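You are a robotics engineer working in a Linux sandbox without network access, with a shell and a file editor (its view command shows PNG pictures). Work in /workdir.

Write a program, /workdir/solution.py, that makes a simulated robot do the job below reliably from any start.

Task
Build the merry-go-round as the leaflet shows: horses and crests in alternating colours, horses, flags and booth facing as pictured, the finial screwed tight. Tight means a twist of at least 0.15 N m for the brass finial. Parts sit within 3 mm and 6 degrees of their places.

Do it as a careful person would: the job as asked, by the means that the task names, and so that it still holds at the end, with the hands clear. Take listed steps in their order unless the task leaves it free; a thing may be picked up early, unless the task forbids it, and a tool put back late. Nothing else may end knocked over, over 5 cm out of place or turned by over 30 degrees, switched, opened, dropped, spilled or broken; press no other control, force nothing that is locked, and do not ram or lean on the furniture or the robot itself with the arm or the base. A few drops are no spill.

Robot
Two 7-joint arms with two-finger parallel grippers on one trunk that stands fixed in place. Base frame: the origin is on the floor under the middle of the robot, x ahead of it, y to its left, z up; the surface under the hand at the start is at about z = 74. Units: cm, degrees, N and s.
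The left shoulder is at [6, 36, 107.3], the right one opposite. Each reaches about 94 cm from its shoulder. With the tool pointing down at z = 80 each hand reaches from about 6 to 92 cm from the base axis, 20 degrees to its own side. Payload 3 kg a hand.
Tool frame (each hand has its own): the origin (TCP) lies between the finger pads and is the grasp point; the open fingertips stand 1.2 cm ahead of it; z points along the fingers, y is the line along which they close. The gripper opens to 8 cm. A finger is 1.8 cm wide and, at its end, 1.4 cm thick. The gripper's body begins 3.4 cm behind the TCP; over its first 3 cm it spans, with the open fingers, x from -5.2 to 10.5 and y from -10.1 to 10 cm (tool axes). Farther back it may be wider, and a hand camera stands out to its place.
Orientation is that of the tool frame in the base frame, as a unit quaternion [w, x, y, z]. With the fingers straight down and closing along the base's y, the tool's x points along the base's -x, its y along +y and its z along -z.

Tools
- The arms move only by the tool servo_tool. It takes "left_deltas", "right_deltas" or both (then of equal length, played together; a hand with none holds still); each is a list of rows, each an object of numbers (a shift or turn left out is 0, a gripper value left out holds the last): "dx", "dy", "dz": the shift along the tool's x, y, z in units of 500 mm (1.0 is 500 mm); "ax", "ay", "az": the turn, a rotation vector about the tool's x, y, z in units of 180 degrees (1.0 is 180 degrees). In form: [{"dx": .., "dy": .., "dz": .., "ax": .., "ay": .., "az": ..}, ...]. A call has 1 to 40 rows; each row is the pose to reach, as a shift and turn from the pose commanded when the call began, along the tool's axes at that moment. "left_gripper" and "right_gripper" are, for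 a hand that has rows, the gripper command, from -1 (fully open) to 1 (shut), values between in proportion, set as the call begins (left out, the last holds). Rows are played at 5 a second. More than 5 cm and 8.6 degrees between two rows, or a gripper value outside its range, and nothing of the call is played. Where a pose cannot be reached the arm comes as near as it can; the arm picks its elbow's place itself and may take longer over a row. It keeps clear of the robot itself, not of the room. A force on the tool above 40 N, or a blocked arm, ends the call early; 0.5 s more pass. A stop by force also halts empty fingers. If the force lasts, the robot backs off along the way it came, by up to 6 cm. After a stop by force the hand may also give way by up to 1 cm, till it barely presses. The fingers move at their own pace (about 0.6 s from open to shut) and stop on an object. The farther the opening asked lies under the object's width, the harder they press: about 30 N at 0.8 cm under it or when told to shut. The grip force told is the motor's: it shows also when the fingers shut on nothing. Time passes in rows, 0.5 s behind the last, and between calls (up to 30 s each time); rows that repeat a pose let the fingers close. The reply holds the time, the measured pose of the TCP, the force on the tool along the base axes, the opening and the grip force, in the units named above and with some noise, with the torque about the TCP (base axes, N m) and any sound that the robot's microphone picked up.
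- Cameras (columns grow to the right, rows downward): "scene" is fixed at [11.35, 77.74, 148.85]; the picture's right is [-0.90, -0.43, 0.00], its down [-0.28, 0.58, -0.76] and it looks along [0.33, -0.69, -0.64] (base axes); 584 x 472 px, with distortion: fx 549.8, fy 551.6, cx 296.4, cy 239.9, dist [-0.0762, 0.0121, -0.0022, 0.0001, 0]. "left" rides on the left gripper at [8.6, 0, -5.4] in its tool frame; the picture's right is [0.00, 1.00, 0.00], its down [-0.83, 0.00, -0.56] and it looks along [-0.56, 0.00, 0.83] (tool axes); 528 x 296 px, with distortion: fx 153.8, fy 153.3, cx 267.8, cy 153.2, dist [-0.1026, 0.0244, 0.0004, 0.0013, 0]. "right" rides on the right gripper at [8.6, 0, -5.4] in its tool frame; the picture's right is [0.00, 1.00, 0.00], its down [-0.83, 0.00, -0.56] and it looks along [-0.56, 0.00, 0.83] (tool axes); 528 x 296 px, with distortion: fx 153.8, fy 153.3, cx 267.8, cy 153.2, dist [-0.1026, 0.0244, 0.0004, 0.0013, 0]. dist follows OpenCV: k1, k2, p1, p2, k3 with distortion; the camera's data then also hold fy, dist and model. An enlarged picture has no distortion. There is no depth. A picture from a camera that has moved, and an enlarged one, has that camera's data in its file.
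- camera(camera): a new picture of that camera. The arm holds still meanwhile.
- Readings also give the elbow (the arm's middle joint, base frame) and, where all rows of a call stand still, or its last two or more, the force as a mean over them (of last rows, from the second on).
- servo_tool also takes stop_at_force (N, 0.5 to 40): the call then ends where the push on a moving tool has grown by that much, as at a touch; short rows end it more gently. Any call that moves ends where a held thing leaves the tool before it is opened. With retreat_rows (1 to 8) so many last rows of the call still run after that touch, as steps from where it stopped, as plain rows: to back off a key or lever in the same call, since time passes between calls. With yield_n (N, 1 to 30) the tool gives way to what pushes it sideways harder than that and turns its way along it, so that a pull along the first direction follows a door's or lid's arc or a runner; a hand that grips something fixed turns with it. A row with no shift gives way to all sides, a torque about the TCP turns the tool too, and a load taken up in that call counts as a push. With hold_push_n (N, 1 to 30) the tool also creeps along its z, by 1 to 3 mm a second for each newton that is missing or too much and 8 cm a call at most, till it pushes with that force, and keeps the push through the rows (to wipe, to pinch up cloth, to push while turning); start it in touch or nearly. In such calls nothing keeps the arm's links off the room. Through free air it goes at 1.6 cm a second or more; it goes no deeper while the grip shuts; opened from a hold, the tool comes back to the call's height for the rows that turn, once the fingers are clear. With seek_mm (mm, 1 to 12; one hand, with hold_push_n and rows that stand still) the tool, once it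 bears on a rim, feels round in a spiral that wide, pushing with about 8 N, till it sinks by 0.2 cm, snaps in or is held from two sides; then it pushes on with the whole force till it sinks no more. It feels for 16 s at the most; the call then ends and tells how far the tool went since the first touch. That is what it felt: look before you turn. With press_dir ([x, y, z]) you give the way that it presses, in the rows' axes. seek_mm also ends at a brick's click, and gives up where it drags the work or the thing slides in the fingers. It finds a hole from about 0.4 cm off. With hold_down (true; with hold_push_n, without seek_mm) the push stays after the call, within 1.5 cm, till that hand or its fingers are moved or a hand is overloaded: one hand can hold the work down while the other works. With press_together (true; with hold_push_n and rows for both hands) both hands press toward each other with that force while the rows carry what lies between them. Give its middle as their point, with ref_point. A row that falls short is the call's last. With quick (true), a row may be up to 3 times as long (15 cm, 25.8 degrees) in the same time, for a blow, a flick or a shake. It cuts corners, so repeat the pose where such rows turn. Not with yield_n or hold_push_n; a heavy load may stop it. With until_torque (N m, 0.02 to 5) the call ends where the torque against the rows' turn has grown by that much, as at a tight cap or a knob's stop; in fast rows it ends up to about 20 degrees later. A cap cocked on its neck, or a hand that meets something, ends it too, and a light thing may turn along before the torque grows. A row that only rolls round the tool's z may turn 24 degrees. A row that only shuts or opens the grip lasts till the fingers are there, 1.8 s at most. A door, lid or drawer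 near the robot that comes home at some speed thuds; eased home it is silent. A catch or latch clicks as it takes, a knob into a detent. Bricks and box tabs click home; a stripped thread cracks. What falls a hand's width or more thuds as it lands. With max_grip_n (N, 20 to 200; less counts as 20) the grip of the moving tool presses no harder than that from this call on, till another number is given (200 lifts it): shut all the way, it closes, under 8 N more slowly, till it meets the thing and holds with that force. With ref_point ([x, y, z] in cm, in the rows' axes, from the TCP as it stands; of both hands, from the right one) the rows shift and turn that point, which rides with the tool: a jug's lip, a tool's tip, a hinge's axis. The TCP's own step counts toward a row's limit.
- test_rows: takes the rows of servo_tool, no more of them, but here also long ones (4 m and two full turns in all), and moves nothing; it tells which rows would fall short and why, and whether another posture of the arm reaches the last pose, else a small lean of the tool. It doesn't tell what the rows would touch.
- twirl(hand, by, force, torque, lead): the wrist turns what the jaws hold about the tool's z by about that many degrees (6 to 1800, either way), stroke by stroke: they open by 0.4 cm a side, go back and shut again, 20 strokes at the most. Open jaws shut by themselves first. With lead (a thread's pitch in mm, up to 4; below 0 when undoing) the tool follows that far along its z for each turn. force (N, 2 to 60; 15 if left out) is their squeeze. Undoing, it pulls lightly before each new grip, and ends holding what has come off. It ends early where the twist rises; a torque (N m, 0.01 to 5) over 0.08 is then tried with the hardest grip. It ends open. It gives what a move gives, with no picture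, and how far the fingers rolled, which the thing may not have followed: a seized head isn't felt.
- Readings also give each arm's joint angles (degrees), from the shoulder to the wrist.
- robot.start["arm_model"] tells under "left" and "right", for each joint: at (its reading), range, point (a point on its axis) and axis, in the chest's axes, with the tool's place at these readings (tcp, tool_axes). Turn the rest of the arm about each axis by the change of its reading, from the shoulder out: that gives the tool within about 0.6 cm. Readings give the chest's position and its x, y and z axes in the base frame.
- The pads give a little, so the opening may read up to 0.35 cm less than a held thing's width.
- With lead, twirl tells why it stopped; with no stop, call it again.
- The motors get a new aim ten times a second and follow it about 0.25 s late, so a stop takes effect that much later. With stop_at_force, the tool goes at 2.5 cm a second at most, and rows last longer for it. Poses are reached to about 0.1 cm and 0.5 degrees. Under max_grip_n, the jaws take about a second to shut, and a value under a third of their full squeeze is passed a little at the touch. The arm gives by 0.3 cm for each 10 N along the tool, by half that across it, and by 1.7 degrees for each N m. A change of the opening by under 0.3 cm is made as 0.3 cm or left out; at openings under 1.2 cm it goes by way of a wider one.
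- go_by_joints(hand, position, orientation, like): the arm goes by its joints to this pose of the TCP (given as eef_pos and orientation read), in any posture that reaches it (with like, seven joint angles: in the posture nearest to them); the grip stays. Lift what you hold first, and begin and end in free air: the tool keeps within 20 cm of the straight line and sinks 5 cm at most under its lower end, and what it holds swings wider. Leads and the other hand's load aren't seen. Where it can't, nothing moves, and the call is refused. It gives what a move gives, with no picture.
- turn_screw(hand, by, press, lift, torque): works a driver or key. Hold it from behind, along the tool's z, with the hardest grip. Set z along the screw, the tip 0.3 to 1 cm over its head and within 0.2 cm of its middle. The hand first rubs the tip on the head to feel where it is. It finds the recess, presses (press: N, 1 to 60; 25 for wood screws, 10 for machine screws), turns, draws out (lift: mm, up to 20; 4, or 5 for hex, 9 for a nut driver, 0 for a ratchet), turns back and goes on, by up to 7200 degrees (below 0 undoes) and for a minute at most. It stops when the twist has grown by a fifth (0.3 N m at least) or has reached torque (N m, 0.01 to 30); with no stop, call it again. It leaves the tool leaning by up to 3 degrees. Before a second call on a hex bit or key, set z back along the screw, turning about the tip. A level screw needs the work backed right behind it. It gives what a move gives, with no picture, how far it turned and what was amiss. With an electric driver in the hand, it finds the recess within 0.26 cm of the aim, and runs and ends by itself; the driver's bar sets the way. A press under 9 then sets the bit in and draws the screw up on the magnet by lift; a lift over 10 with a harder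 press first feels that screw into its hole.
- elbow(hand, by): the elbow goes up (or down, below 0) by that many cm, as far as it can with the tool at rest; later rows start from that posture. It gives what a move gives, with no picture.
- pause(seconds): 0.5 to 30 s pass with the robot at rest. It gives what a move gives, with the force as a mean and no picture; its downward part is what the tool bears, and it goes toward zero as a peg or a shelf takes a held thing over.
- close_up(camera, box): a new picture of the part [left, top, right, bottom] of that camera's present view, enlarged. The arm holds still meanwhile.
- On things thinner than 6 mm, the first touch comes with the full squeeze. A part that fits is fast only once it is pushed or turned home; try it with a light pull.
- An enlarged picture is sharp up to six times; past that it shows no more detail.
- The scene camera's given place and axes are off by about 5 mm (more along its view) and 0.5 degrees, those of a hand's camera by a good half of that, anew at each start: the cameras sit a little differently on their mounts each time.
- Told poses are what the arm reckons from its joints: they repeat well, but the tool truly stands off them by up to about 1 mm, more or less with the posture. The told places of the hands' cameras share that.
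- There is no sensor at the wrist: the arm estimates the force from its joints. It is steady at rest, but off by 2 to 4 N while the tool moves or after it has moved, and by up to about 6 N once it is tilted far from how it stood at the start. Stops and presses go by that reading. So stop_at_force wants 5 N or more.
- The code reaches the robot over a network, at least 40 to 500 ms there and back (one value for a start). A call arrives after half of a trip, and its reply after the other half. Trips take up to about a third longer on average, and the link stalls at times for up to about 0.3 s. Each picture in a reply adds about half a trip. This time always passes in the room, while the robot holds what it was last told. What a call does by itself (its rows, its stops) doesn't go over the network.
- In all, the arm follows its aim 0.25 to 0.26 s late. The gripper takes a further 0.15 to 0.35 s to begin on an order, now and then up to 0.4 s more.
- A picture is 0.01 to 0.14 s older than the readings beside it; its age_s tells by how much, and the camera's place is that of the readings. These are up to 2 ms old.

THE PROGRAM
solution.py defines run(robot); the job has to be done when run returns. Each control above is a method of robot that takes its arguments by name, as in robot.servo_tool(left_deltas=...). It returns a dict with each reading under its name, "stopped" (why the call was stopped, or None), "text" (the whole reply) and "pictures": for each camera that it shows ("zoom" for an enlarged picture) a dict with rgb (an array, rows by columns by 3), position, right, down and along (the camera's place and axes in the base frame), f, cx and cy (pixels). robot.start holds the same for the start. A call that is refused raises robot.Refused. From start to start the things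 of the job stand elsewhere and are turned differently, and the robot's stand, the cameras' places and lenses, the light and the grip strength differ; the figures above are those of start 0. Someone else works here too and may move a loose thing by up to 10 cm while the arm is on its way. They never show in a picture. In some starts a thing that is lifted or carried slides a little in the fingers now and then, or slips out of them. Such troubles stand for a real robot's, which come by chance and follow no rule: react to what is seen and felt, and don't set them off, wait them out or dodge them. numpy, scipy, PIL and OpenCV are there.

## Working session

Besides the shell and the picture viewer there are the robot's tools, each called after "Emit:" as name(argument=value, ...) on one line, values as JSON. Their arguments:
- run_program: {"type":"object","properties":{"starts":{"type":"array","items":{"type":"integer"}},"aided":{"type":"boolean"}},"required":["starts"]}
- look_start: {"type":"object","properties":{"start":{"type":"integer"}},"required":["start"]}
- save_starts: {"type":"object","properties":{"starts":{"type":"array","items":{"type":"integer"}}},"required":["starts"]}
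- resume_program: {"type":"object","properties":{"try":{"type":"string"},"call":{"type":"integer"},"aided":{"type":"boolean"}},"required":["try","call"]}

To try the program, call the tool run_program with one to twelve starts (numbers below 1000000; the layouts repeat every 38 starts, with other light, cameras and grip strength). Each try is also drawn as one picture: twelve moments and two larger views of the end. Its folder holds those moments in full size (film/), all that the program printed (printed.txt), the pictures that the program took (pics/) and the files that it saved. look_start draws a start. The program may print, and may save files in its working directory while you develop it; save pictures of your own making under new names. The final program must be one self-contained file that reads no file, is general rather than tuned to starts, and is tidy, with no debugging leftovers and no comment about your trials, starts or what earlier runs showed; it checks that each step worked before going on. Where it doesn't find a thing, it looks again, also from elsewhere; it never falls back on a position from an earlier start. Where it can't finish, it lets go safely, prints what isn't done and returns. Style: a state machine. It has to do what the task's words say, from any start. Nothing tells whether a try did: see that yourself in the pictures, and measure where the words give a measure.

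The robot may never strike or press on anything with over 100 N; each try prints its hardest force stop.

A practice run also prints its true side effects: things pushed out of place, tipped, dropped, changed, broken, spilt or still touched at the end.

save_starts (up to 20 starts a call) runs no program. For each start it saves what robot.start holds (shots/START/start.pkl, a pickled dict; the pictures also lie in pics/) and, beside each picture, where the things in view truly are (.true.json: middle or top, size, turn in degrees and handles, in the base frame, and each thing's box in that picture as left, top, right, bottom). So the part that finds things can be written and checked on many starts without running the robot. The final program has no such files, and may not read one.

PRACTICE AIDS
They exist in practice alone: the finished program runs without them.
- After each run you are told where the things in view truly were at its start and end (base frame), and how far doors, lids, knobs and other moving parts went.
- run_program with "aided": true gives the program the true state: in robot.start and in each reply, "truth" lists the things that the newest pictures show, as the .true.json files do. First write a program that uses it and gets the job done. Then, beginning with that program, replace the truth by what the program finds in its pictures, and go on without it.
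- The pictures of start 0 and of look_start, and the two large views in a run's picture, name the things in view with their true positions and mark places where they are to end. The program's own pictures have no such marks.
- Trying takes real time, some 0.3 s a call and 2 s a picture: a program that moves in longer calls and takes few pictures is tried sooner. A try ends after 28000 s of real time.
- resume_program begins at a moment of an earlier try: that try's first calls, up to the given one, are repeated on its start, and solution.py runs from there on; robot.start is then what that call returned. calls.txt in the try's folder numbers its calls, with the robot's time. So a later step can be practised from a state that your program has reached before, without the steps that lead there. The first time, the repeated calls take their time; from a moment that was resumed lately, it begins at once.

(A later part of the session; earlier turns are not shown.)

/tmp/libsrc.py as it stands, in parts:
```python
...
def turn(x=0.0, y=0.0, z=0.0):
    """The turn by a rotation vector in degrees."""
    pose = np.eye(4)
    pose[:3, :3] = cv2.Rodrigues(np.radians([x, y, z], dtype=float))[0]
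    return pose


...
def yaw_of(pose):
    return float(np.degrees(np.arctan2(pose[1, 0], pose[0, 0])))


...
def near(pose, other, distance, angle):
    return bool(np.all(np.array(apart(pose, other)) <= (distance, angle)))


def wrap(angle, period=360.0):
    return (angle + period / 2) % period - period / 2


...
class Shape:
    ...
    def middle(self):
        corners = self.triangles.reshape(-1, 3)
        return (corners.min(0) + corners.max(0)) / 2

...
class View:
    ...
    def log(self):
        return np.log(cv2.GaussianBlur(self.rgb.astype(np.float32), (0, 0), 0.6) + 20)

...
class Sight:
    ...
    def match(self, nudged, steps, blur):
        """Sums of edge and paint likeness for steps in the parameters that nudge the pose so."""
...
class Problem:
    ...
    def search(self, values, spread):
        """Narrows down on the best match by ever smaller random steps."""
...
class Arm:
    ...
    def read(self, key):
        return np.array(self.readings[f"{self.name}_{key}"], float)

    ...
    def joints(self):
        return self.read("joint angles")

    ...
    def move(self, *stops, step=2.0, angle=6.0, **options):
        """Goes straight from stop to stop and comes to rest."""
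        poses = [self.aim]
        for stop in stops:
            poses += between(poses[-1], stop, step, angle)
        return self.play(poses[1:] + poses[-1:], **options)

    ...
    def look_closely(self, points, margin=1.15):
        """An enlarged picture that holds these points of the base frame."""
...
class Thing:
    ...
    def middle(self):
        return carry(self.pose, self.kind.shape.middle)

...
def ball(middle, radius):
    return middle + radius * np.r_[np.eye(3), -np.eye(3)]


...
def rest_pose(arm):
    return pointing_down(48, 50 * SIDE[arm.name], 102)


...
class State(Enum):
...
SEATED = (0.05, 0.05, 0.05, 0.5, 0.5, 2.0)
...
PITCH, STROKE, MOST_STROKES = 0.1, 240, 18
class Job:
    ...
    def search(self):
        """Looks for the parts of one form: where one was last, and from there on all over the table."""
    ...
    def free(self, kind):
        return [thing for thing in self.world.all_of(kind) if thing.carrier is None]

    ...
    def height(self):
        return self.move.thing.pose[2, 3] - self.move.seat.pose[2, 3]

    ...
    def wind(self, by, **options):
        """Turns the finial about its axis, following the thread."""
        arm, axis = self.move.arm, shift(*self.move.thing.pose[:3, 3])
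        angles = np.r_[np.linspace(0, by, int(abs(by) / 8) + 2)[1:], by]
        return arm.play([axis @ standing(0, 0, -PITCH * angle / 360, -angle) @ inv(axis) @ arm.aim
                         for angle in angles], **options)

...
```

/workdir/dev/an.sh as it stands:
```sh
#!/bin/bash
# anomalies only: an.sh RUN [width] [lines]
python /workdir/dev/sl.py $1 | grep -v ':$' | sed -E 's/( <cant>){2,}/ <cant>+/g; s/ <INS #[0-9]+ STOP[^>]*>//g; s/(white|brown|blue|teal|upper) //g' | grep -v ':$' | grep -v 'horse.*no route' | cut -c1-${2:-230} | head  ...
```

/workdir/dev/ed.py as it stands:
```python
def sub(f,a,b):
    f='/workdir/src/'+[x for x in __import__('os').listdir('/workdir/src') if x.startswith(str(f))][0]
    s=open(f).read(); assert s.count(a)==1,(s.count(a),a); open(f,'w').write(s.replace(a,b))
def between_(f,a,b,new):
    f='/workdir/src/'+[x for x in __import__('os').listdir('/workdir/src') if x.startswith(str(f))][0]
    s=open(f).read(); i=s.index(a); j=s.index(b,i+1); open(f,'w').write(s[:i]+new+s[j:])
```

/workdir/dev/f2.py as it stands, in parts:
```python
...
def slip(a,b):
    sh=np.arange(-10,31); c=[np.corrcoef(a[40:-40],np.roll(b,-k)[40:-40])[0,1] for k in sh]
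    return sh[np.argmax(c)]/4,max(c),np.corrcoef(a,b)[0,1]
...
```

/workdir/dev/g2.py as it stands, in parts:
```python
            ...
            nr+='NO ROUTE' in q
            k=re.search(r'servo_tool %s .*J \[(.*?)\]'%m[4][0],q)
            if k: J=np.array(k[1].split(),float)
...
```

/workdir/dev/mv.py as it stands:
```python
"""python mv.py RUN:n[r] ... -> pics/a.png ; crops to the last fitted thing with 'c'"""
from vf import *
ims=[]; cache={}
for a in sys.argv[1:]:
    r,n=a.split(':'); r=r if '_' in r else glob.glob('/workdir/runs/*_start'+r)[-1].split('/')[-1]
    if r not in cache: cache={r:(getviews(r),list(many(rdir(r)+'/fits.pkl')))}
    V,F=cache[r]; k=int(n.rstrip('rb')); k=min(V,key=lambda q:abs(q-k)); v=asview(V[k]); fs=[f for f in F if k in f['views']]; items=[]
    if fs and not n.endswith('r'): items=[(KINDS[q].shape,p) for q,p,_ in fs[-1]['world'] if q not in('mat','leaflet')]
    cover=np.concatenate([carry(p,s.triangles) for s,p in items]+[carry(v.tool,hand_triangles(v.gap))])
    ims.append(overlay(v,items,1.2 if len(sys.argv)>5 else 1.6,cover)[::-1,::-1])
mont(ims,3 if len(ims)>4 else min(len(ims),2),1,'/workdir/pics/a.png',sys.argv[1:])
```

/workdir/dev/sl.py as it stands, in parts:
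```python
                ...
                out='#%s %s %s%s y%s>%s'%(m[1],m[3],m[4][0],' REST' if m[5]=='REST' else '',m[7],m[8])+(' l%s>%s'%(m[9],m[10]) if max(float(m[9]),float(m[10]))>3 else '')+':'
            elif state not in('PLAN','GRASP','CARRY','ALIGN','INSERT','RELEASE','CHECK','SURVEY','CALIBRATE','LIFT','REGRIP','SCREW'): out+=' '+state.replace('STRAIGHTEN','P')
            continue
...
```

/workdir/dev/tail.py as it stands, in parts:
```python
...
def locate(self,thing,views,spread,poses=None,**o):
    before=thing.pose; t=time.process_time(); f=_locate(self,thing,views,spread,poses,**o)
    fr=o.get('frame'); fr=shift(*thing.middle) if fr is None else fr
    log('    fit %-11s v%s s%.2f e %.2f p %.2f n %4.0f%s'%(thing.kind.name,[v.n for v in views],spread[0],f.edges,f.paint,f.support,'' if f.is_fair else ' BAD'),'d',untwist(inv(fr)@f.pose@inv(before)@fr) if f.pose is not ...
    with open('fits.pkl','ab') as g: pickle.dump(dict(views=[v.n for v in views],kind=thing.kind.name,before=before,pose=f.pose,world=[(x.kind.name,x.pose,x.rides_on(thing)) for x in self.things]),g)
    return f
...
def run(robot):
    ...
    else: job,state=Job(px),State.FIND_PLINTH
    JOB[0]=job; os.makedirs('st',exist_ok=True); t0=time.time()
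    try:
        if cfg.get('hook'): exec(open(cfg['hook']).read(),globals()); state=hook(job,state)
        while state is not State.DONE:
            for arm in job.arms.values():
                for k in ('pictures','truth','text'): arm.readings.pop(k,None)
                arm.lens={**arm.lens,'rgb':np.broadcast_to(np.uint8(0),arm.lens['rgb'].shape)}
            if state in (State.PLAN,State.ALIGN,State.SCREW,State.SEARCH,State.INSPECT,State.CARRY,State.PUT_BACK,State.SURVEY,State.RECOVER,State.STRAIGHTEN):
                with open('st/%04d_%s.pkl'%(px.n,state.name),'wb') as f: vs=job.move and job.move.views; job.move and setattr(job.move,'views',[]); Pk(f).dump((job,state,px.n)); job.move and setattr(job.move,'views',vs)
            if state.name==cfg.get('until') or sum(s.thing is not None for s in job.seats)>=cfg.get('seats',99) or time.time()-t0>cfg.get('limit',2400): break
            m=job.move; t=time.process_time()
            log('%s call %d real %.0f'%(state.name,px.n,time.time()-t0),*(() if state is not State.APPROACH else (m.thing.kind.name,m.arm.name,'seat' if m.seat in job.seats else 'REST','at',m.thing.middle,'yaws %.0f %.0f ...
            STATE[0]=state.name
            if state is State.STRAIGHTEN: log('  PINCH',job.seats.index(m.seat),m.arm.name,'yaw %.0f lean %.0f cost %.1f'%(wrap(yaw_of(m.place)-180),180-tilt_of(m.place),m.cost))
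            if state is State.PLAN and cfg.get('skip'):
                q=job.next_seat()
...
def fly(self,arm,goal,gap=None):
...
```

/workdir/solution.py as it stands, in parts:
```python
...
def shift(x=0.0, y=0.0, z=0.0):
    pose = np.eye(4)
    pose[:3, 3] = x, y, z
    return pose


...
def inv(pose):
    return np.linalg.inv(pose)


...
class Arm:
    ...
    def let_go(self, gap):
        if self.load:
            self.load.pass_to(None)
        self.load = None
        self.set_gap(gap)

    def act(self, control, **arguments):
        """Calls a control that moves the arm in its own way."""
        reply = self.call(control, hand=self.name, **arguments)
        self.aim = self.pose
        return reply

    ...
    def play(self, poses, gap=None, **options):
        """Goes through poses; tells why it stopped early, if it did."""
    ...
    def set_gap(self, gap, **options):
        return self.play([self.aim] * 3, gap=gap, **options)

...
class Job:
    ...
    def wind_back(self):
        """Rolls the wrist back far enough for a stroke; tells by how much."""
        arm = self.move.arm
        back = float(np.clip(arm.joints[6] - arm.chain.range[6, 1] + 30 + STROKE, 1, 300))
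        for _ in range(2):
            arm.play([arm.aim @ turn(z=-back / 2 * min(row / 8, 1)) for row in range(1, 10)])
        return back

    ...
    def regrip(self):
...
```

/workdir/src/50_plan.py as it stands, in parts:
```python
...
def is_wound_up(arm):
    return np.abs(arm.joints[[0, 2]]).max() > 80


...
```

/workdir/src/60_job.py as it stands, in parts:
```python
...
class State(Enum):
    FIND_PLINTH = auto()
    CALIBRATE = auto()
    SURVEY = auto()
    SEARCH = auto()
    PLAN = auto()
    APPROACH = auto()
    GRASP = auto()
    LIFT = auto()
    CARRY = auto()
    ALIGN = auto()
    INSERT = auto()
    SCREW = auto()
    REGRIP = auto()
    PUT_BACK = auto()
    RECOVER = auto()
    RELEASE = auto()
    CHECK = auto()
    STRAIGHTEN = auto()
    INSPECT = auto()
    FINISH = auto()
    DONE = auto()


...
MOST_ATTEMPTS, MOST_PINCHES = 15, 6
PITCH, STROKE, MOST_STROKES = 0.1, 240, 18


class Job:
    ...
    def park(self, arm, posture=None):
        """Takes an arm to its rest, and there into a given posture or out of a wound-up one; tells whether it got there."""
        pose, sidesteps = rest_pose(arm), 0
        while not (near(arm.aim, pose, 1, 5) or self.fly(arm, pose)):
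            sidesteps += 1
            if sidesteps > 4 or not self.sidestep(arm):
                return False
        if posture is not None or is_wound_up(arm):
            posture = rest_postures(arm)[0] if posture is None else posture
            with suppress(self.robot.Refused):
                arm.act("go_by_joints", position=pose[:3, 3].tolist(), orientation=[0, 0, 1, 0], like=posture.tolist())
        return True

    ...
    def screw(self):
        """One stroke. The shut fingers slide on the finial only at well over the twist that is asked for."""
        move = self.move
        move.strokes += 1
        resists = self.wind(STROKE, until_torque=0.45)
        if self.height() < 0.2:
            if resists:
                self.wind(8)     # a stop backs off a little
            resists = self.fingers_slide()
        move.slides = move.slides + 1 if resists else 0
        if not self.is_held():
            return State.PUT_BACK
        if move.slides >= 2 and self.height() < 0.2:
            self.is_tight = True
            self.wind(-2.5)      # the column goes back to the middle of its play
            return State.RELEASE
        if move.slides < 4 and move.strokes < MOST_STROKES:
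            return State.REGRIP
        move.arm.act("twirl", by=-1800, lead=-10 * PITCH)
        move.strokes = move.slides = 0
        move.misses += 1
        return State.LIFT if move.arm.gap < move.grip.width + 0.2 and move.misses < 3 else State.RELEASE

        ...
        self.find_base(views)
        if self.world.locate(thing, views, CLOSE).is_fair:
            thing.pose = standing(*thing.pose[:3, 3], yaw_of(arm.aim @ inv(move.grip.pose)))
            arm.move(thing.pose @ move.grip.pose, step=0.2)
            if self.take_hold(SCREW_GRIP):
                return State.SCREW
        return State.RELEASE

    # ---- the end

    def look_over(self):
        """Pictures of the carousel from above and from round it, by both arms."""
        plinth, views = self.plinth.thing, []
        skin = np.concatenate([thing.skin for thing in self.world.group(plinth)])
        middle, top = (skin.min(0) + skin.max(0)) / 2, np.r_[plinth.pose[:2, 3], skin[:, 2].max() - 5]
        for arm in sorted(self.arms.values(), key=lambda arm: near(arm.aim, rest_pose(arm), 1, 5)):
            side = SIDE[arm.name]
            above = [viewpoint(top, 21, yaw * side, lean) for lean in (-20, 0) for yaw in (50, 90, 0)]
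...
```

```bash
cd /workdir/dev; cat > e3.py <<'E'
from ed import *
sub('60','''        """Takes an arm to its rest, and there into a given posture or out of a wound-up one; tells whether it got there."""
        pose, sidesteps = rest_pose(arm), 0
        while not (near(arm.aim, pose, 1, 5) or self.fly(arm, pose)):
''','''        """Takes an arm to its rest, and there into a given posture or out of a wound-up one; tells whether it got there.

        With its wrist flipped over, an arm gets there only with the tool leaning.
        """
        pose, sidesteps = rest_pose(arm), 0
        while not (near(arm.aim, pose, 1, 45) or self.fly(arm, pose) or self.fly(arm, pose @ turn(y=-40))):
''')
sub('50','''arm.joints[[0, 2]]''','''arm.joints[[0, 2, 4]]''')
sub('60','''    REGRIP = auto()
''','''    REGRIP = auto()
    EASE_BACK = auto()
''')
sub('60','''PITCH, STROKE, MOST_STROKES = 0.1, 240, 18
''','''PITCH, STROKE, MOST_STROKES = 0.1, 240, 18
COLUMN_PLAY = 4.0        # by which the column can turn on its peg, either way
''')
sub('60','''        if self.height() < 0.2:
            if resists:''','''        is_down = self.height() < 0.28
        if is_down:
            if resists:''')
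sub('60','''        if move.slides >= 2 and self.height() < 0.2:
            self.is_tight = True
            self.wind(-2.5)      # the column goes back to the middle of its play
            return State.RELEASE
''','''        if move.slides >= 2 and is_down:
            self.is_tight = True
            return State.EASE_BACK
''')
sub('60','''    # ---- the end
''','''    def ease_back(self):
        """The tight finial has taken the column to the end of its play, and now turns it back to the middle."""
        arm, seat = self.move.arm, self.move.seat
        column, yaws = seat.base.base.thing, []
        for _ in range(3):
            self.world.locate(column, [arm.look_closely(ball(seat.pose[:3, 3], 7), 1.0)], SEATED)
            yaws.append(yaw_of(column.pose))
            left = COLUMN_PLAY - wrap(yaws[-1] - yaws[0])
            if left < 0.8:
                break
            self.wind(-min(left, 2.5))
        return State.RELEASE

    # ---- the end
''')
E
python e3.py; cd ..; sed -i 's/State.RECOVER,State.STRAIGHTEN)/State.RECOVER,State.STRAIGHTEN,State.EASE_BACK)/' dev/tail.py; sed -i "s/'LIFT','REGRIP','SCREW')/'LIFT','REGRIP','SCREW','EASE_BACK')/" dev/sl.py; ls runs/034_start41/st | grep SCREW | tail -2; ls runs/034_start38/st | grep PLAN | tail -8 | tr '\n' ' '; grep -n "^APPROACH.*\(booth\|flag\)" runs/034_start38/log.txt | cut -c1-120
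```

```text
0573_SCREW.pkl
0584_SCREW.pkl
0559_PLAN.pkl 0586_PLAN.pkl 0590_PLAN.pkl 0606_PLAN.pkl 0609_PLAN.pkl 0626_PLAN.pkl 0628_PLAN.pkl 0645_PLAN.pkl 797:APPROACH call 559 real 1082 booth right seat at [ 34.74 -34.54  77.08] yaws -121 -3 leans 30 30 cost 3.09 [-93.77 -4
834:APPROACH call 586 real 1142 flag right seat at [ 35.37 -46.7   78.24] yaws 5 -1 leans 40 40 cost 4.72 None
841:APPROACH call 590 real 1172 flag right seat at [ 35.37 -46.7   78.24] yaws -175 179 leans 45 45 cost 5.92 None
856:APPROACH call 606 real 1259 flag right seat at [ 35.2  -46.73  78.18] yaws 4 -1 leans 40 40 cost 4.23 None
862:APPROACH call 609 real 1315 flag right seat at [ 35.2  -46.73  78.18] yaws -176 179 leans 45 45 cost 5.89 None
879:APPROACH call 626 real 1427 flag right seat at [ 35.23 -46.75  78.2 ] yaws 4 -1 leans 40 40 cost 4.25 None
884:APPROACH call 628 real 1472 flag right seat at [ 35.23 -46.75  78.2 ] yaws -176 179 leans 45 45 cost 5.96 None
```

```bash
cd /workdir/dev; cat > g3.py <<'E'
import re,glob,numpy as np
for d in sorted(glob.glob('/workdir/runs/034*')):
    L=open(d+'/log.txt').read().split('\n'); free=[];slip=[];gf=0;op=[]
    for i,l in enumerate(L):
        if l.startswith('SCREW call'):
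            T=[];r=None;stop=False
            for q in L[i+1:]:
                if re.match(r'[A-Z_]+ call',q): break
                m=re.search(r'Tz (\S+) gap (\S+) gf (\S+)',q)
                if m: T.append(float(m[1])); gf=float(m[3]); stop|='STOP' in q
                if 'ribs' in q: r=float(q.split()[1]); break
            if r and r>2.2: slip.append(('%.2f'%T[-1])+'*'*stop)
            else: free.append(T[-1])
    print(d[-8:],'gf %.0f'%gf,'free %.2f +- %.2f'%(np.mean(free),np.std(free)),'slip',slip)
E
python g3.py; grep -h "SCREW" -A3 ../runs/034_start41/log.txt | grep STOP | cut -c120-520 | head -2
```

```text
start100 gf 29 free -0.03 +- 0.12 slip ['0.27*', '0.09']
start111 gf 26 free -0.06 +- 0.05 slip ['0.07', '0.19*']
start139 gf 20 free 0.03 +- 0.09 slip ['0.32', '0.29']
_start38 gf 20 free 0.04 +- 0.09 slip ['0.07', '0.04']
_start39 gf 32 free 0.05 +- 0.13 slip ['0.29*', '0.20*']
_start41 gf 30 free -0.11 +- 0.06 slip ['0.24', '0.07*']
_start45 gf 25 free 0.02 +- 0.06 slip ['0.27', '0.27']
_start80 gf 25 free -0.08 +- 0.08 slip ['0.02*', '-0.03']
_start82 gf 27 free -0.10 +- 0.06 slip ['0.02', '0.00*']
_start87 gf 34 free -0.02 +- 0.06 slip ['0.18', '0.16']
_start88 gf 24 free -0.16 +- 0.09 slip ['0.01', '-0.03']
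_start95 gf 28 free -0.02 +- 0.04 slip ['0.04', '0.09']
108 -13  47 -36] STOP stopped in row 15 (right hand): the torque grew by the amount asked; the commanded pose is now the measured one right joints allow a turn about the tool's z of: [190.0, -200.0] stopped in row 15 (right hand): the torque grew by the amount asked; the commanded pose is now the measured one
```

```bash
cd /workdir/dev; cat > g4.py <<'E'
import re,glob,numpy as np
for d in sorted(glob.glob('/workdir/runs/034*')):
    L=open(d+'/log.txt').read().split('\n'); free=[];slip=[];gf=0
    for i,l in enumerate(L):
        if l.startswith('SCREW call'):
            T=[];r=None
            for k,q in enumerate(L[i+1:]):
                if re.match(r'[A-Z_]+ call',q): break
                m=re.search(r'Tz (\S+) gap (\S+) gf (\S+)',q)
                if m: T.append(float(m[1])); gf=float(m[3])
                if 'ribs' in q: r=float(q.split()[1])
            if not q.startswith('REGRIP'): continue
            o=float(re.search(r'Tz (\S+)',L[i+k+2])[1])
            (slip if r and r>2.2 else free).append([round(t-o,2) for t in T])
    print(d[-8:],'gf %.0f'%gf,'free %.3f +- %.3f'%(np.mean([f[-1] for f in free]),np.std([f[-1] for f in free])),'slip',slip)
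E
python g4.py
```

```text
start100 gf 30 free 0.004 +- 0.045 slip [[0.05, 0.02, 0.13]]
start111 gf 26 free -0.003 +- 0.013 slip [[0.2, 0.05, 0.2]]
start139 gf 20 free -0.001 +- 0.031 slip [[-0.04, 0.01, 0.13]]
_start38 gf 20 free -0.010 +- 0.020 slip [[0.12, 0.0, 0.05]]
_start39 gf 32 free 0.004 +- 0.025 slip [[-0.11, 0.12, 0.13]]
_start41 gf 30 free -0.011 +- 0.043 slip [[-0.04, 0.11, 0.22]]
_start45 gf 25 free 0.004 +- 0.026 slip [[0.1, 0.16, 0.24]]
_start80 gf 25 free 0.013 +- 0.039 slip [[-0.1, 0.06, 0.1]]
_start82 gf 27 free -0.002 +- 0.035 slip [[0.38, 0.3, 0.17]]
_start87 gf 34 free -0.001 +- 0.030 slip [[0.15, 0.15, 0.22]]
_start88 gf 24 free 0.001 +- 0.041 slip [[0.08, -0.02, 0.14]]
_start95 gf 28 free 0.022 +- 0.044 slip [[0.35, 0.01, 0.02]]
```

```bash
cd /workdir; ls runs/034_start38/st | grep SCREW | tail -2; cat > dev/hook_t.py <<'E'
def hook(job,state):
    arm=job.move.arm; T=[]
    job.wind(120)
    for k in range(24):
        job.wind(1.25); T.append(arm.read('torque')[2])
    G=arm.gap
    arm.let_go(job.move.ajar); o=np.mean([arm.read('torque')[2]]+[(arm.set_gap(job.move.ajar),arm.read('torque')[2])[1] for _ in range(3)])
    print('T',np.round(np.array(T)-o,2).tolist())
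    job.move.slides=1
    return State.REGRIP
E
n=$(ls runs/034_start38/st | grep SCREW | tail -1); echo "{'limit':4200,'resume':'/workdir/runs/034_start38/st/$n','hook':'/workdir/dev/hook_t.py'}" > dev/cfg.txt; cat src/*.py dev/tail.py > solution.py; cat dev/cfg.txt
```

```text
0539_SCREW.pkl
0550_SCREW.pkl
{'limit':4200,'resume':'/workdir/runs/034_start38/st/0550_SCREW.pkl','hook':'/workdir/dev/hook_t.py'}
```

Emit:
resume_program(try="034_start38", call=550)

```text
start 38: the program ran to its end; ended at 1529 s after 236 calls; force stops 0; side effects: none; picture: runs/035_start38/film.png
truly, at the start (base frame, cm): fairground plinth middle [48.8, -7.7, 76.9], turned 79.0 degrees; round platform middle [58.3, 34.3, 75.8], turned 33.0 degrees; carousel horse middle [43.2, 32.4, 78.6], turned -90.0 degrees; carousel horse middle [38.0, 25.4, 78.6], turned -90.0 degrees; carousel horse middle [60.2, 13.4, 78.6], turned -90.0 degrees; carousel horse middle [38.0, 32.4, 78.6], turned -90.0 degrees; carousel horse middle [55.6, 13.4, 78.6], turned -90.0 degrees; carousel horse middle [51.0, 13.4, 78.6], turned -90.0 degrees; centre column middle [40.2, -35.5, 80.3], turned 8.0 degrees; upper deck middle [57.2, -43.5, 75.5], turned 117.0 degrees; painted crest middle [34.0, -26.3, 76.3], turned -87.0 degrees; painted crest middle [38.6, -26.0, 76.3], turned -87.0 degrees; painted crest middle [47.8, -25.5, 76.3], turned -87.0 degrees; painted crest middle [43.2, -25.7, 76.3], turned -87.0 degrees; painted crest middle [52.4, -25.2, 76.3], turned -87.0 degrees; painted crest middle [57.0, -24.9, 76.3], turned -87.0 degrees
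truly, at the end (base frame, cm): fairground plinth middle [48.8, -7.8, 76.9], turned -91.0 degrees; round platform middle [50.5, -7.8, 77.3], turned 30.0 degrees; carousel horse middle [53.1, -3.1, 80.7], turned 151.0 degrees; carousel horse middle [55.9, -7.7, 80.7], turned 90.0 degrees; carousel horse middle [53.3, -12.4, 80.7], turned 30.0 degrees; carousel horse middle [47.7, -3.2, 80.7], turned -150.0 degrees; carousel horse middle [45.1, -8.0, 80.7], turned -90.0 degrees; carousel horse middle [47.9, -12.5, 80.7], turned -30.0 degrees; centre column middle [50.5, -7.8, 84.0], turned 29.0 degrees; upper deck middle [50.5, -7.8, 85.6], turned 88.0 degrees; painted crest middle [54.0, -2.1, 86.9], turned -32.0 degrees; painted crest middle [57.3, -8.0, 86.9], turned -92.0 degrees; painted crest middle [43.7, -7.7, 86.9], turned -92.0 degrees; painted crest middle [46.9, -13.6, 86.9], turned 149.0 degrees; painted crest middle [53.7, -13.8, 86.9], turned -152.0 degrees; painted crest middle [47.3, -1.8, 86.9], turned -151.0 degrees
T [-0.03, -0.12, 0.01, -0.04, -0.04, -0.01, -0.09, 0.01, -0.13, 0.01, 0.06, 0.04, 0.04, 0.1, 0.03, 0.17, 0.18, 0.12, 0.13, 0.15, 0.15, -0.06, -0.01, 0.02]
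The merry-go-round is built and its finial is tight.
seated 20 attempts 21111112111111111122 pinches 00000000000100000000 calls 786 real 340 cpu 56 MB 260
```

```bash
cd /workdir; sed -n 1,62p runs/035_start38/log.txt | sed -E 's/servo_tool//; s/pos \[[^]]*\]//; s/J \[.* ([-0-9]+)\]/J7 \1/; s/ +/ /g' | cut -c1-130; dev/an.sh 035 300
```

```text
 #551 r rows 17 t 1056 F [-1.3 0.2 1.4] Tz 0.10 gap 2.55 gf 20.4 J7 -27 
 #552 r rows 2 t 1057 F [-0.6 -0.7 0.8] Tz 0.09 gap 2.55 gf 19.5 J7 -26 
 #553 r rows 2 t 1059 F [1.1 0.6 1.1] Tz 0.00 gap 2.55 gf 19.6 J7 -25 
 #554 r rows 2 t 1060 F [0.9 1. 1.3] Tz 0.13 gap 2.55 gf 20.1 J7 -24 
 #555 r rows 2 t 1061 F [-0.2 0.9 1.4] Tz 0.08 gap 2.55 gf 19.8 J7 -22 
 #556 r rows 2 t 1062 F [1.2 0. 0.3] Tz 0.08 gap 2.55 gf 20.4 J7 -21 
 #557 r rows 2 t 1063 F [ 1.3 -0.3 0.6] Tz 0.11 gap 2.55 gf 20.1 J7 -20 
 #558 r rows 2 t 1064 F [ 0.9 -0.6 -0.4] Tz 0.03 gap 2.55 gf 20.1 J7 -19 
 #559 r rows 2 t 1066 F [ 2. -1.2 -1.5] Tz 0.13 gap 2.55 gf 20.1 J7 -18 
 #560 r rows 2 t 1067 F [-0.1 -0.5 -0.8] Tz -0.01 gap 2.55 gf 19.9 J7 -17 
 #561 r rows 2 t 1068 F [-0.4 -0.7 0.2] Tz 0.13 gap 2.55 gf 20.0 J7 -16 
 #562 r rows 2 t 1069 F [-1.8 1.3 0.6] Tz 0.18 gap 2.52 gf 20.4 J7 -15 
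 #563 r rows 2 t 1070 F [-0.5 -0.1 0.1] Tz 0.16 gap 2.52 gf 20.1 J7 -14 
 #564 r rows 2 t 1071 F [-1.1 0.5 1.1] Tz 0.16 gap 2.52 gf 19.9 J7 -12 
 #565 r rows 2 t 1072 F [-1.1 0.9 -0.1] Tz 0.22 gap 2.52 gf 20.4 J7 -11 
 #566 r rows 2 t 1074 F [-0.8 0. 0.8] Tz 0.15 gap 2.52 gf 19.9 J7 -10 
 #567 r rows 2 t 1075 F [0.7 0.1 1.5] Tz 0.29 gap 2.52 gf 20.1 J7 -9 
 #568 r rows 2 t 1076 F [-0.1 -0.1 0.9] Tz 0.30 gap 2.52 gf 20.1 J7 -8 
 #569 r rows 2 t 1077 F [-1.5 0.4 0.5] Tz 0.24 gap 2.52 gf 19.4 J7 -6 
 #570 r rows 2 t 1078 F [-1.6 -0.9 0.5] Tz 0.25 gap 2.52 gf 20.0 J7 -5 
 #571 r rows 2 t 1079 F [-2. -0.6 -0.1] Tz 0.27 gap 2.52 gf 20.1 J7 -4 
 #572 r rows 2 t 1080 F [-0.9 -0.9 -0.9] Tz 0.27 gap 2.52 gf 20.6 J7 -3 
 #573 r rows 2 t 1082 F [ 1. 0.3 -1. ] Tz 0.06 gap 2.55 gf 20.1 J7 -1 
 #574 r rows 2 t 1083 F [-0.3 0.2 -0.9] Tz 0.11 gap 2.55 gf 20.1 J7 0 
 #575 r rows 2 t 1084 F [-0.5 1. -2. ] Tz 0.14 gap 2.55 gf 20.3 J7 1 
 #576 r rows 3 t 1086 F [ 0.5 0.2 -1. ] Tz 0.12 gap 3.54 gf 0.0 J7 1 
 #577 r rows 3 t 1087 F [ 0.7 0.3 -0.9] Tz 0.11 gap 3.54 gf 0.1 J7 1 
 #578 r rows 3 t 1088 F [ 0.6 0.1 -0.8] Tz 0.12 gap 3.54 gf 0.1 J7 1 
 #579 r rows 3 t 1090 F [ 0.7 0.2 -0.9] Tz 0.12 gap 3.54 gf 0.0 J7 1 
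REGRIP call 579 real 47
 #580 r rows 3 t 1091 F [ 0.6 0.1 -1. ] Tz 0.12 gap 3.54 gf 0.1 J7 1 
 #581 r rows 9 t 1094 F [-0.1 -0.7 0.7] Tz 0.06 gap 3.54 gf 0.1 J7 -73 
 #582 r rows 9 t 1096 F [ 0.7 0.3 -0.1] Tz 0.09 gap 3.54 gf 0.0 J7 -147 
 fit plinth v[583] s0.20 e 0.83 p 0.79 n 1001 d [ 0.02 -0. -0.02 -0.03 -0.05 0.25] 0.3s
 fit canopy v[583] s0.05 e 0.97 p 0.62 n 359 d [-0. 0.01 0. 0.05 -0.03 -0.2 ] 0.1s
 fit finial v[583] s0.20 e 0.86 p 0.60 n 195 d [ 0.13 0.04 -0.01 0. -0.03 0.09] 0.0s
 #584 r rows 2 t 1098 F [ 0. -0.6 -1.5] Tz 0.01 gap 3.54 gf 0.0 J7 -147 
 #585 r rows 3 t 1100 F [ 0.2 -0.7 -1.6] Tz 0.00 gap 2.55 gf 20.1 J7 -147 
SCREW call 585 real 52
 #586 r rows 21 t 1108 F [ 2.3 -0.1 2.3] Tz 0.15 gap 2.52 gf 20.0 J7 11 
 #587 r rows 12 t 1111 F [ 0.5 -0.7 0.5] Tz 0.26 gap 2.52 gf 19.6 J7 86 
 #589 r rows 2 t 1113 F [ 1.1 1.3 -1.5] Tz 0.14 gap 2.55 gf 20.3 J7 90 
 ribs 4.0 height -0.03
EASE_BACK call 590 real 70
 fit column v[591] s0.05 e 0.87 p 0.87 n 956 d [-0. -0.01 0.01 0.18 -0.27 -0.89] 0.3s
 #592 r rows 2 t 1115 F [ 0.4 1.2 -0.5] Tz 0.15 gap 2.55 gf 19.8 J7 88 
 fit column v[593] s0.05 e 0.87 p 0.89 n 954 d [ 0.01 -0.01 -0.01 -0. -0.03 2.04] 0.2s
 #594 r rows 2 t 1117 F [ 0.9 0.2 -0.6] Tz 0.10 gap 2.55 gf 19.6 J7 86 
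 fit column v[595] s0.05 e 0.86 p 0.89 n 950 d [-0.02 -0.01 0.01 0.06 -0.1 1.79] 0.2s
RELEASE call 595 real 77
 #596 r rows 3 t 1119 F [ 1. 0. -0.5] Tz 0.10 gap 3.54 gf 0.0 J7 86 
 #597 r rows 10 t 1122 F [ 0.2 -2.2 -0.7] Tz -0.04 gap 3.54 gf 0.0 J7 89 
CHECK call 597 real 80
 fit plinth v[598] s0.20 e 0.81 p 0.93 n 1434 d [-0.01 -0.07 0.01 -0.28 -0.14 -0.11] 0.3s
 fit canopy v[598] s0.05 e 0.92 p 0.86 n 609 d [ 0.01 -0.01 -0.02 0.04 0.22 -0.11] 0.1s
 fit finial v[598] s0.15 e 0.78 p 0.66 n 250 d [ 0. -0.04 0.04 -0. -0.63 56.11] 0.1s
PLAN call 598 real 81
APPROACH call 598 real 83 booth right seat at [ 34.74 -34.54 77.08] yaws -121 -4 leans 30 29 cost 3.07 [-93.77 -43.92 69.28 139.25
 #600 r rows 18 t 1130 F [ 1.2 -0.2 0.7] Tz 0.12 gap 3.54 gf 0.1 J7 1 
 #601 go_by_joints r rows 0 t 1135 F [3. 0.9 0.7] Tz 0.17 gap 3.54 gf 0.1 J7 -50 
 #603 r rows 30 t 1142 F [-0.1 -0.4 1.5] Tz 0.22 gap 4.65 gf 0.0 J7 93 
 #606 r rows 14 t 1146 F [1.7 2.5 1.1] Tz 0.06 gap 4.65 gf 0.1 J7 41 
== 035_start38
 r4.0/-0.03
#598 booth r y-121>-4 l30>29: [ALI plinth v618 e0.67 p0.53 d[ 0.15 0.21 -0.09 0.43 -0.15 3.66]]
#625 flag r REST y-86>94: [CHE holder v648 e0.60 p0.00]
#648 flag r y4>179 l45>45: [CHE flag v669 e0.94 p0.99 d[ 0.03 -0.01 -0.1 -4.73 0.01 0.31]]
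#669 flag r REST y4>5 l40>40: [APP flag v676 e0.24 p0.42 BAD] [ALI holder v693 e0.80 p0.00 d[ 0.06 -0.02 -0.23 -0.04 -0. -0.4 ]]
#700 flag r y4>-1 l40>40: <cant>+ INSPECT <INS no route> <INS no route> <INS no route> <INS no route> [INS column v752 e0.75 p0.78 d[-0.01 0.02 -0.06 0.22 0.43 -3.59]] [INS crest v752 e0.77 p0.83 d[ 0.05 -0.13 -0.05 -8.33 0.38 -0.21]] [INS flag v752 e0.79 p0.79 d[-0.01 -0.06 0.01 3.15 0.7 -0.88]] P(
```

```bash
cd /workdir; cat > dev/hook_t.py <<'E'
def hook(job,state):
    arm=job.move.arm
    def trial(limit,by=32,n=12):
        axis=shift(*job.move.thing.pose[:3,3])
        arm.play([axis@turn(z=-a)@inv(axis)@arm.aim for a in (1,2)])
        return int(bool(arm.play([axis@turn(z=-a)@inv(axis)@arm.aim for a in np.linspace(0,by,n+1)[1:]],until_torque=limit)))
    for rep in range(2):
        print('shut',[(l,trial(l)) for l in (0.2,0.25,0.3,0.35,0.4,0.5)])
        arm.let_go(job.move.ajar); job.wind_back()
        print('open',[(l,trial(l)) for l in (0.08,0.1,0.12,0.15,0.2,0.25)])
        job.regrip()
    return State.DONE
E
cat src/*.py dev/tail.py > solution.py
```

```text
(no output)
```

Emit:
resume_program(try="034_start38", call=550)

```text
start 38: the program ran to its end; ended at 1187 s after 66 calls; force stops 0; side effects: mg finial is still touched; picture: runs/036_start38/film.png
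truly, at the start (base frame, cm): fairground plinth middle [48.8, -7.7, 76.9], turned 79.0 degrees; round platform middle [58.3, 34.3, 75.8], turned 33.0 degrees; carousel horse middle [43.2, 32.4, 78.6], turned -90.0 degrees; carousel horse middle [38.0, 25.4, 78.6], turned -90.0 degrees; carousel horse middle [60.2, 13.4, 78.6], turned -90.0 degrees; carousel horse middle [38.0, 32.4, 78.6], turned -90.0 degrees; carousel horse middle [55.6, 13.4, 78.6], turned -90.0 degrees; carousel horse middle [51.0, 13.4, 78.6], turned -90.0 degrees; centre column middle [40.2, -35.5, 80.3], turned 8.0 degrees; upper deck middle [57.2, -43.5, 75.5], turned 117.0 degrees; painted crest middle [34.0, -26.3, 76.3], turned -87.0 degrees; painted crest middle [38.6, -26.0, 76.3], turned -87.0 degrees; painted crest middle [47.8, -25.5, 76.3], turned -87.0 degrees; painted crest middle [43.2, -25.7, 76.3], turned -87.0 degrees; painted crest middle [52.4, -25.2, 76.3], turned -87.0 degrees; painted crest middle [57.0, -24.9, 76.3], turned -87.0 degrees
truly, at the end (base frame, cm): fairground plinth middle [48.8, -7.8, 76.9], turned -91.0 degrees; round platform middle [50.5, -7.8, 77.3], turned 30.0 degrees; carousel horse middle [53.1, -3.1, 80.7], turned 150.0 degrees; carousel horse middle [55.9, -7.7, 80.7], turned 90.0 degrees; carousel horse middle [47.7, -3.2, 80.7], turned -150.0 degrees; carousel horse middle [45.1, -8.0, 80.7], turned -90.0 degrees; carousel horse middle [47.9, -12.5, 80.7], turned -30.0 degrees; centre column middle [50.5, -7.8, 84.0], turned 27.0 degrees; upper deck middle [50.5, -7.8, 85.7], turned 86.0 degrees; painted crest middle [54.4, -2.0, 86.9], turned -34.0 degrees; painted crest middle [57.1, -8.2, 87.0], turned -94.0 degrees; painted crest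 middle [43.5, -7.3, 87.0], turned -94.0 degrees; painted crest middle [46.7, -13.4, 87.0], turned 146.0 degrees; painted crest middle [53.5, -13.8, 87.0], turned -154.0 degrees; painted crest middle [47.4, -1.6, 86.9], turned -154.0 degrees; striped roof middle [50.5, -7.8, 87.1], turned 115.0 degrees
shut [(0.2, 0), (0.25, 1), (0.3, 1), (0.35, 0), (0.4, 0), (0.5, 0)]
open [(0.08, 1), (0.1, 1), (0.12, 0), (0.15, 0), (0.2, 0), (0.25, 0)]
shut [(0.2, 1), (0.25, 1), (0.3, 0), (0.35, 0), (0.4, 0), (0.5, 0)]
open [(0.08, 0), (0.1, 1), (0.12, 0), (0.15, 1), (0.2, 0), (0.25, 0)]
Not done: finial, booth, flag, flag
seated 16 attempts 21111112111111111000 pinches 00000000000000000000 calls 616 real 114 cpu 1 MB 133
```

```bash
cd /workdir; cat > dev/hook_t.py <<'E'
def hook(job,state):
    arm=job.move.arm
    def step(by,n):
        axis=shift(*job.move.thing.pose[:3,3])
        arm.play([axis@turn(z=-a)@inv(axis)@arm.aim for a in np.linspace(0,by,n+1)[1:]]); return arm.read('torque')[2]
    def hold():
        arm.play([arm.aim]*6); return arm.read('torque')[2]
    T=[];G=[]
    for k in range(30):
        step(2,1); T.append(hold()); G.append(arm.gap)
    arm.let_go(job.move.ajar); o=np.mean([hold() for _ in range(3)])
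    log('shut',np.round(np.array(T)-o,2).tolist(),G)
    T=[]
    for k in range(12):
        step(2,1); T.append(hold())
    log('open',np.round(np.array(T)-o,2).tolist())
    job.wind_back(); arm.load=None
    for tq in (0.15,0.2,0.3):
        r=arm.act('twirl',by=120,torque=tq,lead=1); log('TW',tq,' '.join(l for l in r['text'].split('\n') if not l.startswith(('left_','right_','clock','chest')))[:700])
    return State.DONE
E
cat src/*.py dev/tail.py > solution.py
```

```text
(no output)
```

Emit:
resume_program(try="034_start38", call=550)

```text
start 38: the program ran to its end; ended at 1222 s after 93 calls; force stops 0; side effects: none; picture: runs/037_start38/film.png
truly, at the start (base frame, cm): fairground plinth middle [48.8, -7.7, 76.9], turned 79.0 degrees; round platform middle [58.3, 34.3, 75.8], turned 33.0 degrees; carousel horse middle [43.2, 32.4, 78.6], turned -90.0 degrees; carousel horse middle [38.0, 25.4, 78.6], turned -90.0 degrees; carousel horse middle [60.2, 13.4, 78.6], turned -90.0 degrees; carousel horse middle [38.0, 32.4, 78.6], turned -90.0 degrees; carousel horse middle [55.6, 13.4, 78.6], turned -90.0 degrees; carousel horse middle [51.0, 13.4, 78.6], turned -90.0 degrees; centre column middle [40.2, -35.5, 80.3], turned 8.0 degrees; upper deck middle [57.2, -43.5, 75.5], turned 117.0 degrees; painted crest middle [34.0, -26.3, 76.3], turned -87.0 degrees; painted crest middle [38.6, -26.0, 76.3], turned -87.0 degrees; painted crest middle [47.8, -25.5, 76.3], turned -87.0 degrees; painted crest middle [43.2, -25.7, 76.3], turned -87.0 degrees; painted crest middle [52.4, -25.2, 76.3], turned -87.0 degrees; painted crest middle [57.0, -24.9, 76.3], turned -87.0 degrees
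truly, at the end (base frame, cm): fairground plinth middle [48.8, -7.8, 76.9], turned -91.0 degrees; round platform middle [50.5, -7.8, 77.3], turned 30.0 degrees; carousel horse middle [53.1, -3.1, 80.7], turned 151.0 degrees; carousel horse middle [55.9, -7.7, 80.7], turned 90.0 degrees; carousel horse middle [47.7, -3.2, 80.7], turned -150.0 degrees; carousel horse middle [45.1, -8.0, 80.7], turned -90.0 degrees; carousel horse middle [47.9, -12.5, 80.7], turned -30.0 degrees; centre column middle [50.5, -7.8, 84.0], turned 26.0 degrees; upper deck middle [50.5, -7.8, 85.6], turned 85.0 degrees; painted crest middle [54.3, -2.3, 86.9], turned -35.0 degrees; painted crest middle [57.2, -8.4, 86.9], turned -95.0 degrees; painted crest middle [43.7, -7.3, 86.9], turned -95.0 degrees; painted crest middle [46.6, -13.4, 86.9], turned 145.0 degrees; painted crest middle [53.4, -14.0, 86.9], turned -155.0 degrees; painted crest middle [47.6, -1.7, 86.9], turned -155.0 degrees; striped roof middle [50.4, -7.8, 87.0], turned 115.0 degrees
Not done: finial, booth, flag, flag
seated 16 attempts 21111112111111111000 pinches 00000000000000000000 calls 643 real 179 cpu 1 MB 87
```

```bash
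cd /workdir; grep "^shut\|^open\|^TW" runs/037*/log.txt
```

```text
shut [0.04, -0.03, -0.21, -0.12, -0.04, 0.01, 0.18, 0.03, 0.06, -0.04, -0.05, 0.01, -0.06, -0.01, 0.1, -0.04, 0.0, -0.14, 0.02, -0.03, -0.04, 0.03, 0.01, 0.08, -0.01, 0.03, 0.08, -0.05, -0.01, 0.08] [2.55, 2.55, 2.55, 2.55, 2.55, 2.55, 2.55, 2.55, 2.55, 2.55, 2.55, 2.55, 2.55, 2.55, 2.55, 2.55, 2.55, 2.55, 2.55, 2.52, 2.52, 2.52, 2.52, 2.52, 2.52, 2.52, 2.52, 2.55, 2.55, 2.52]
open [-0.19, -0.04, -0.11, -0.2, -0.09, 0.07, -0.2, -0.06, -0.17, -0.04, -0.04, -0.07]
TW 0.15 fingers rolled: 2.0 strokes: 2 stopped: the twist at the wrist rose to the torque asked for
TW 0.2 fingers rolled: 12.0 strokes: 2 stopped: the twist at the wrist rose to the torque asked for
TW 0.3 fingers rolled: 120.0 strokes: 2
```

```bash
cd /workdir; ls pics | grep -i "leaf\|sheet" | head; ls runs/035_start38/pics | tail -5
```

```text
leaf.png
839_zoom.png
842_zoom.json
842_zoom.png
845_zoom.json
845_zoom.png
```

View /workdir/pics/leaf.png

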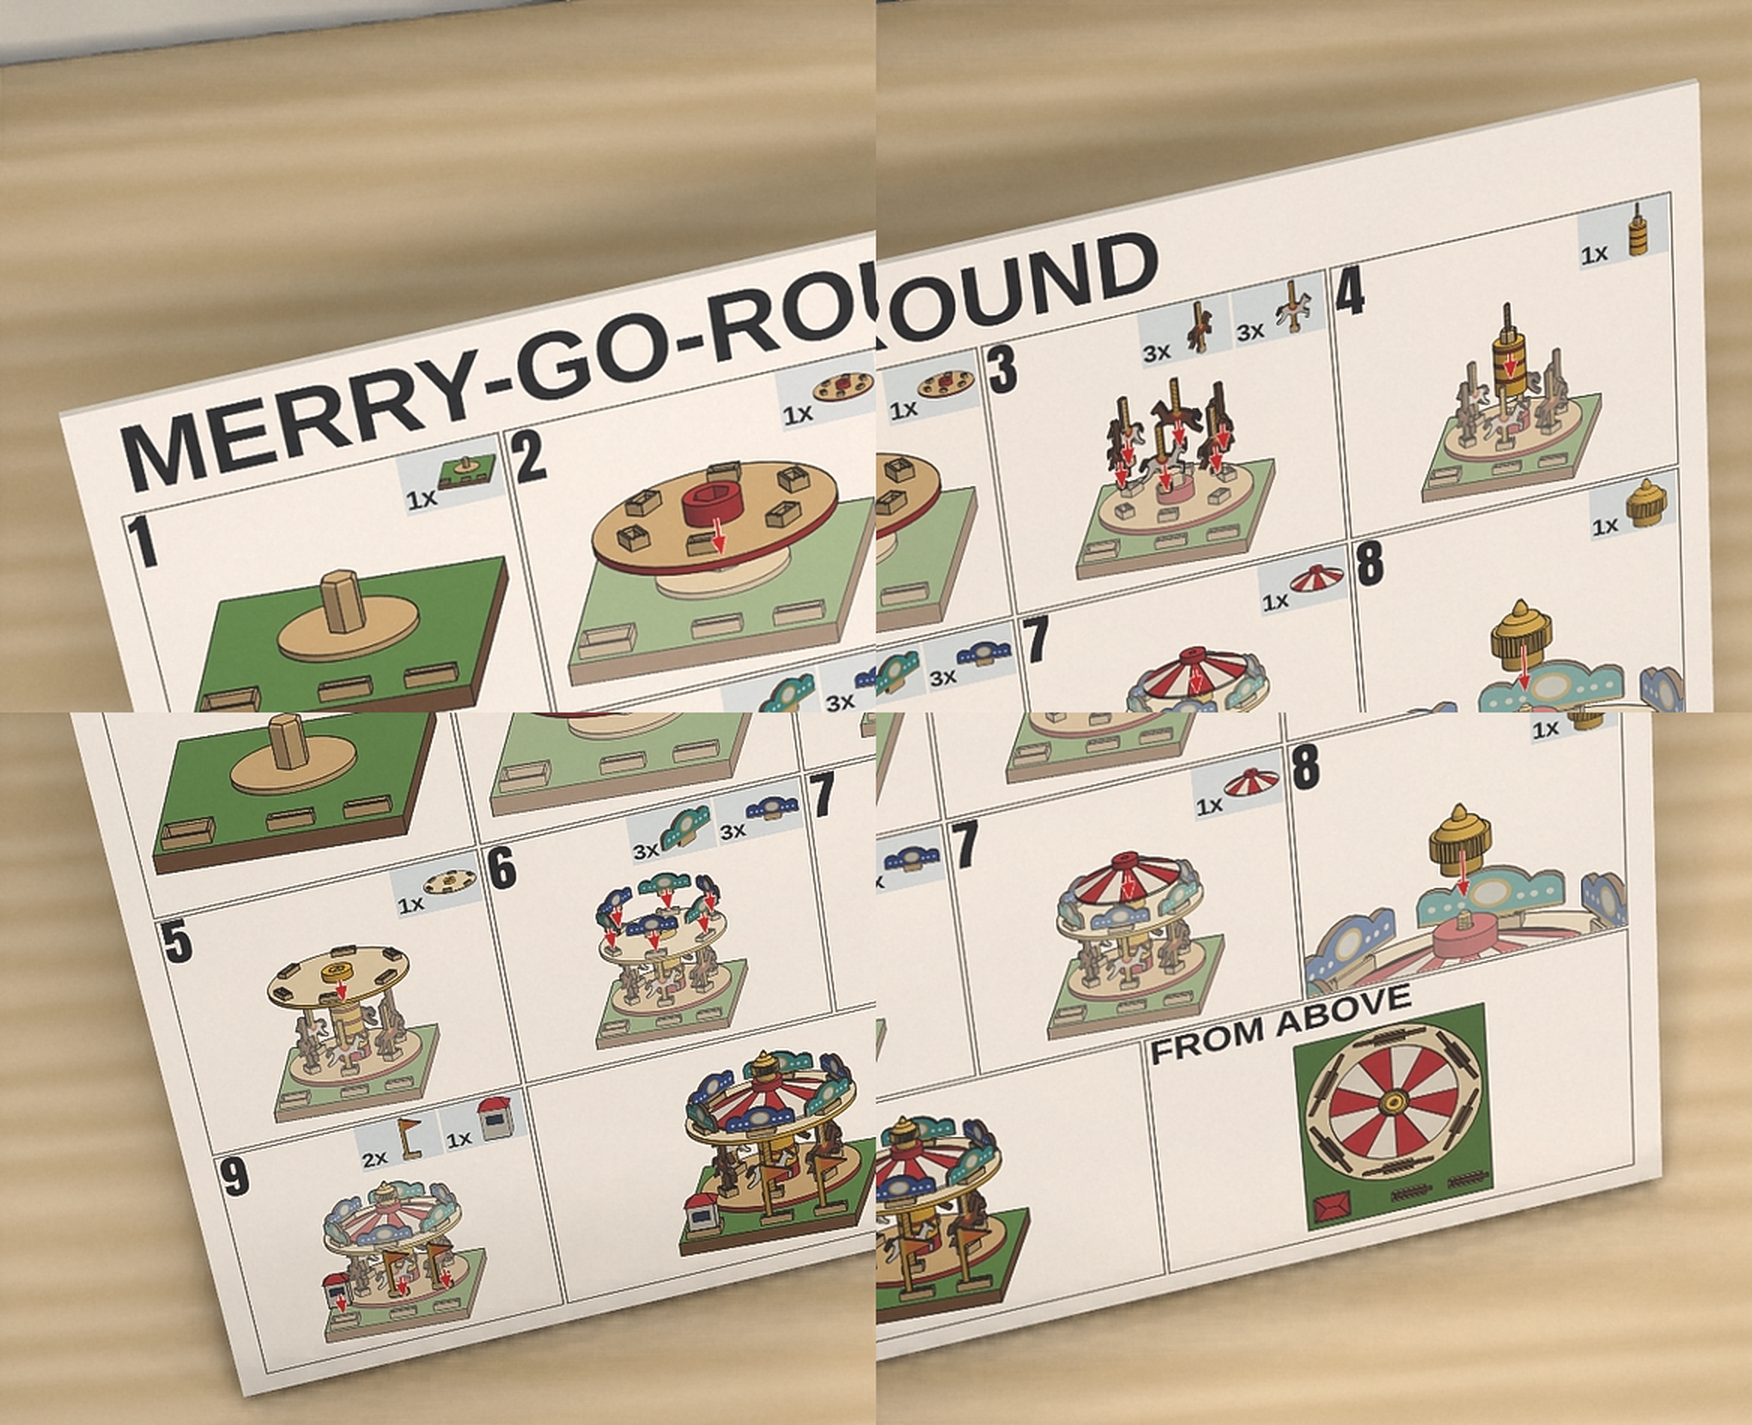

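```bash
cd /workdir/dev; grep "INSPECT call" ../runs/035_start38/log.txt; grep "fit plinth" ../runs/035_start38/log.txt | tail -4 | cut -c1-80; python mv.py 035_start38:734r 035_start38:738r 035_start38:744r 035_start38:752r
```

```text
INSPECT call 729 real 253
INSPECT call 764 real 312
    fit plinth      v[757] s0.20 e 0.79 p 0.72 n  856 d [-0.05 -0.15 -0.02  0.03
    fit plinth      v[759] s0.20 e 0.85 p 0.75 n  769 d [-0.01 -0.03  0.02 -0.06
    fit plinth      v[764] s0.20 e 0.88 p 0.83 n  526 d [ 0.    0.03 -0.01  0.03
    fit plinth      v[767, 770, 773, 778, 781, 784] s0.20 e 0.64 p 0.72 n 10750 
```

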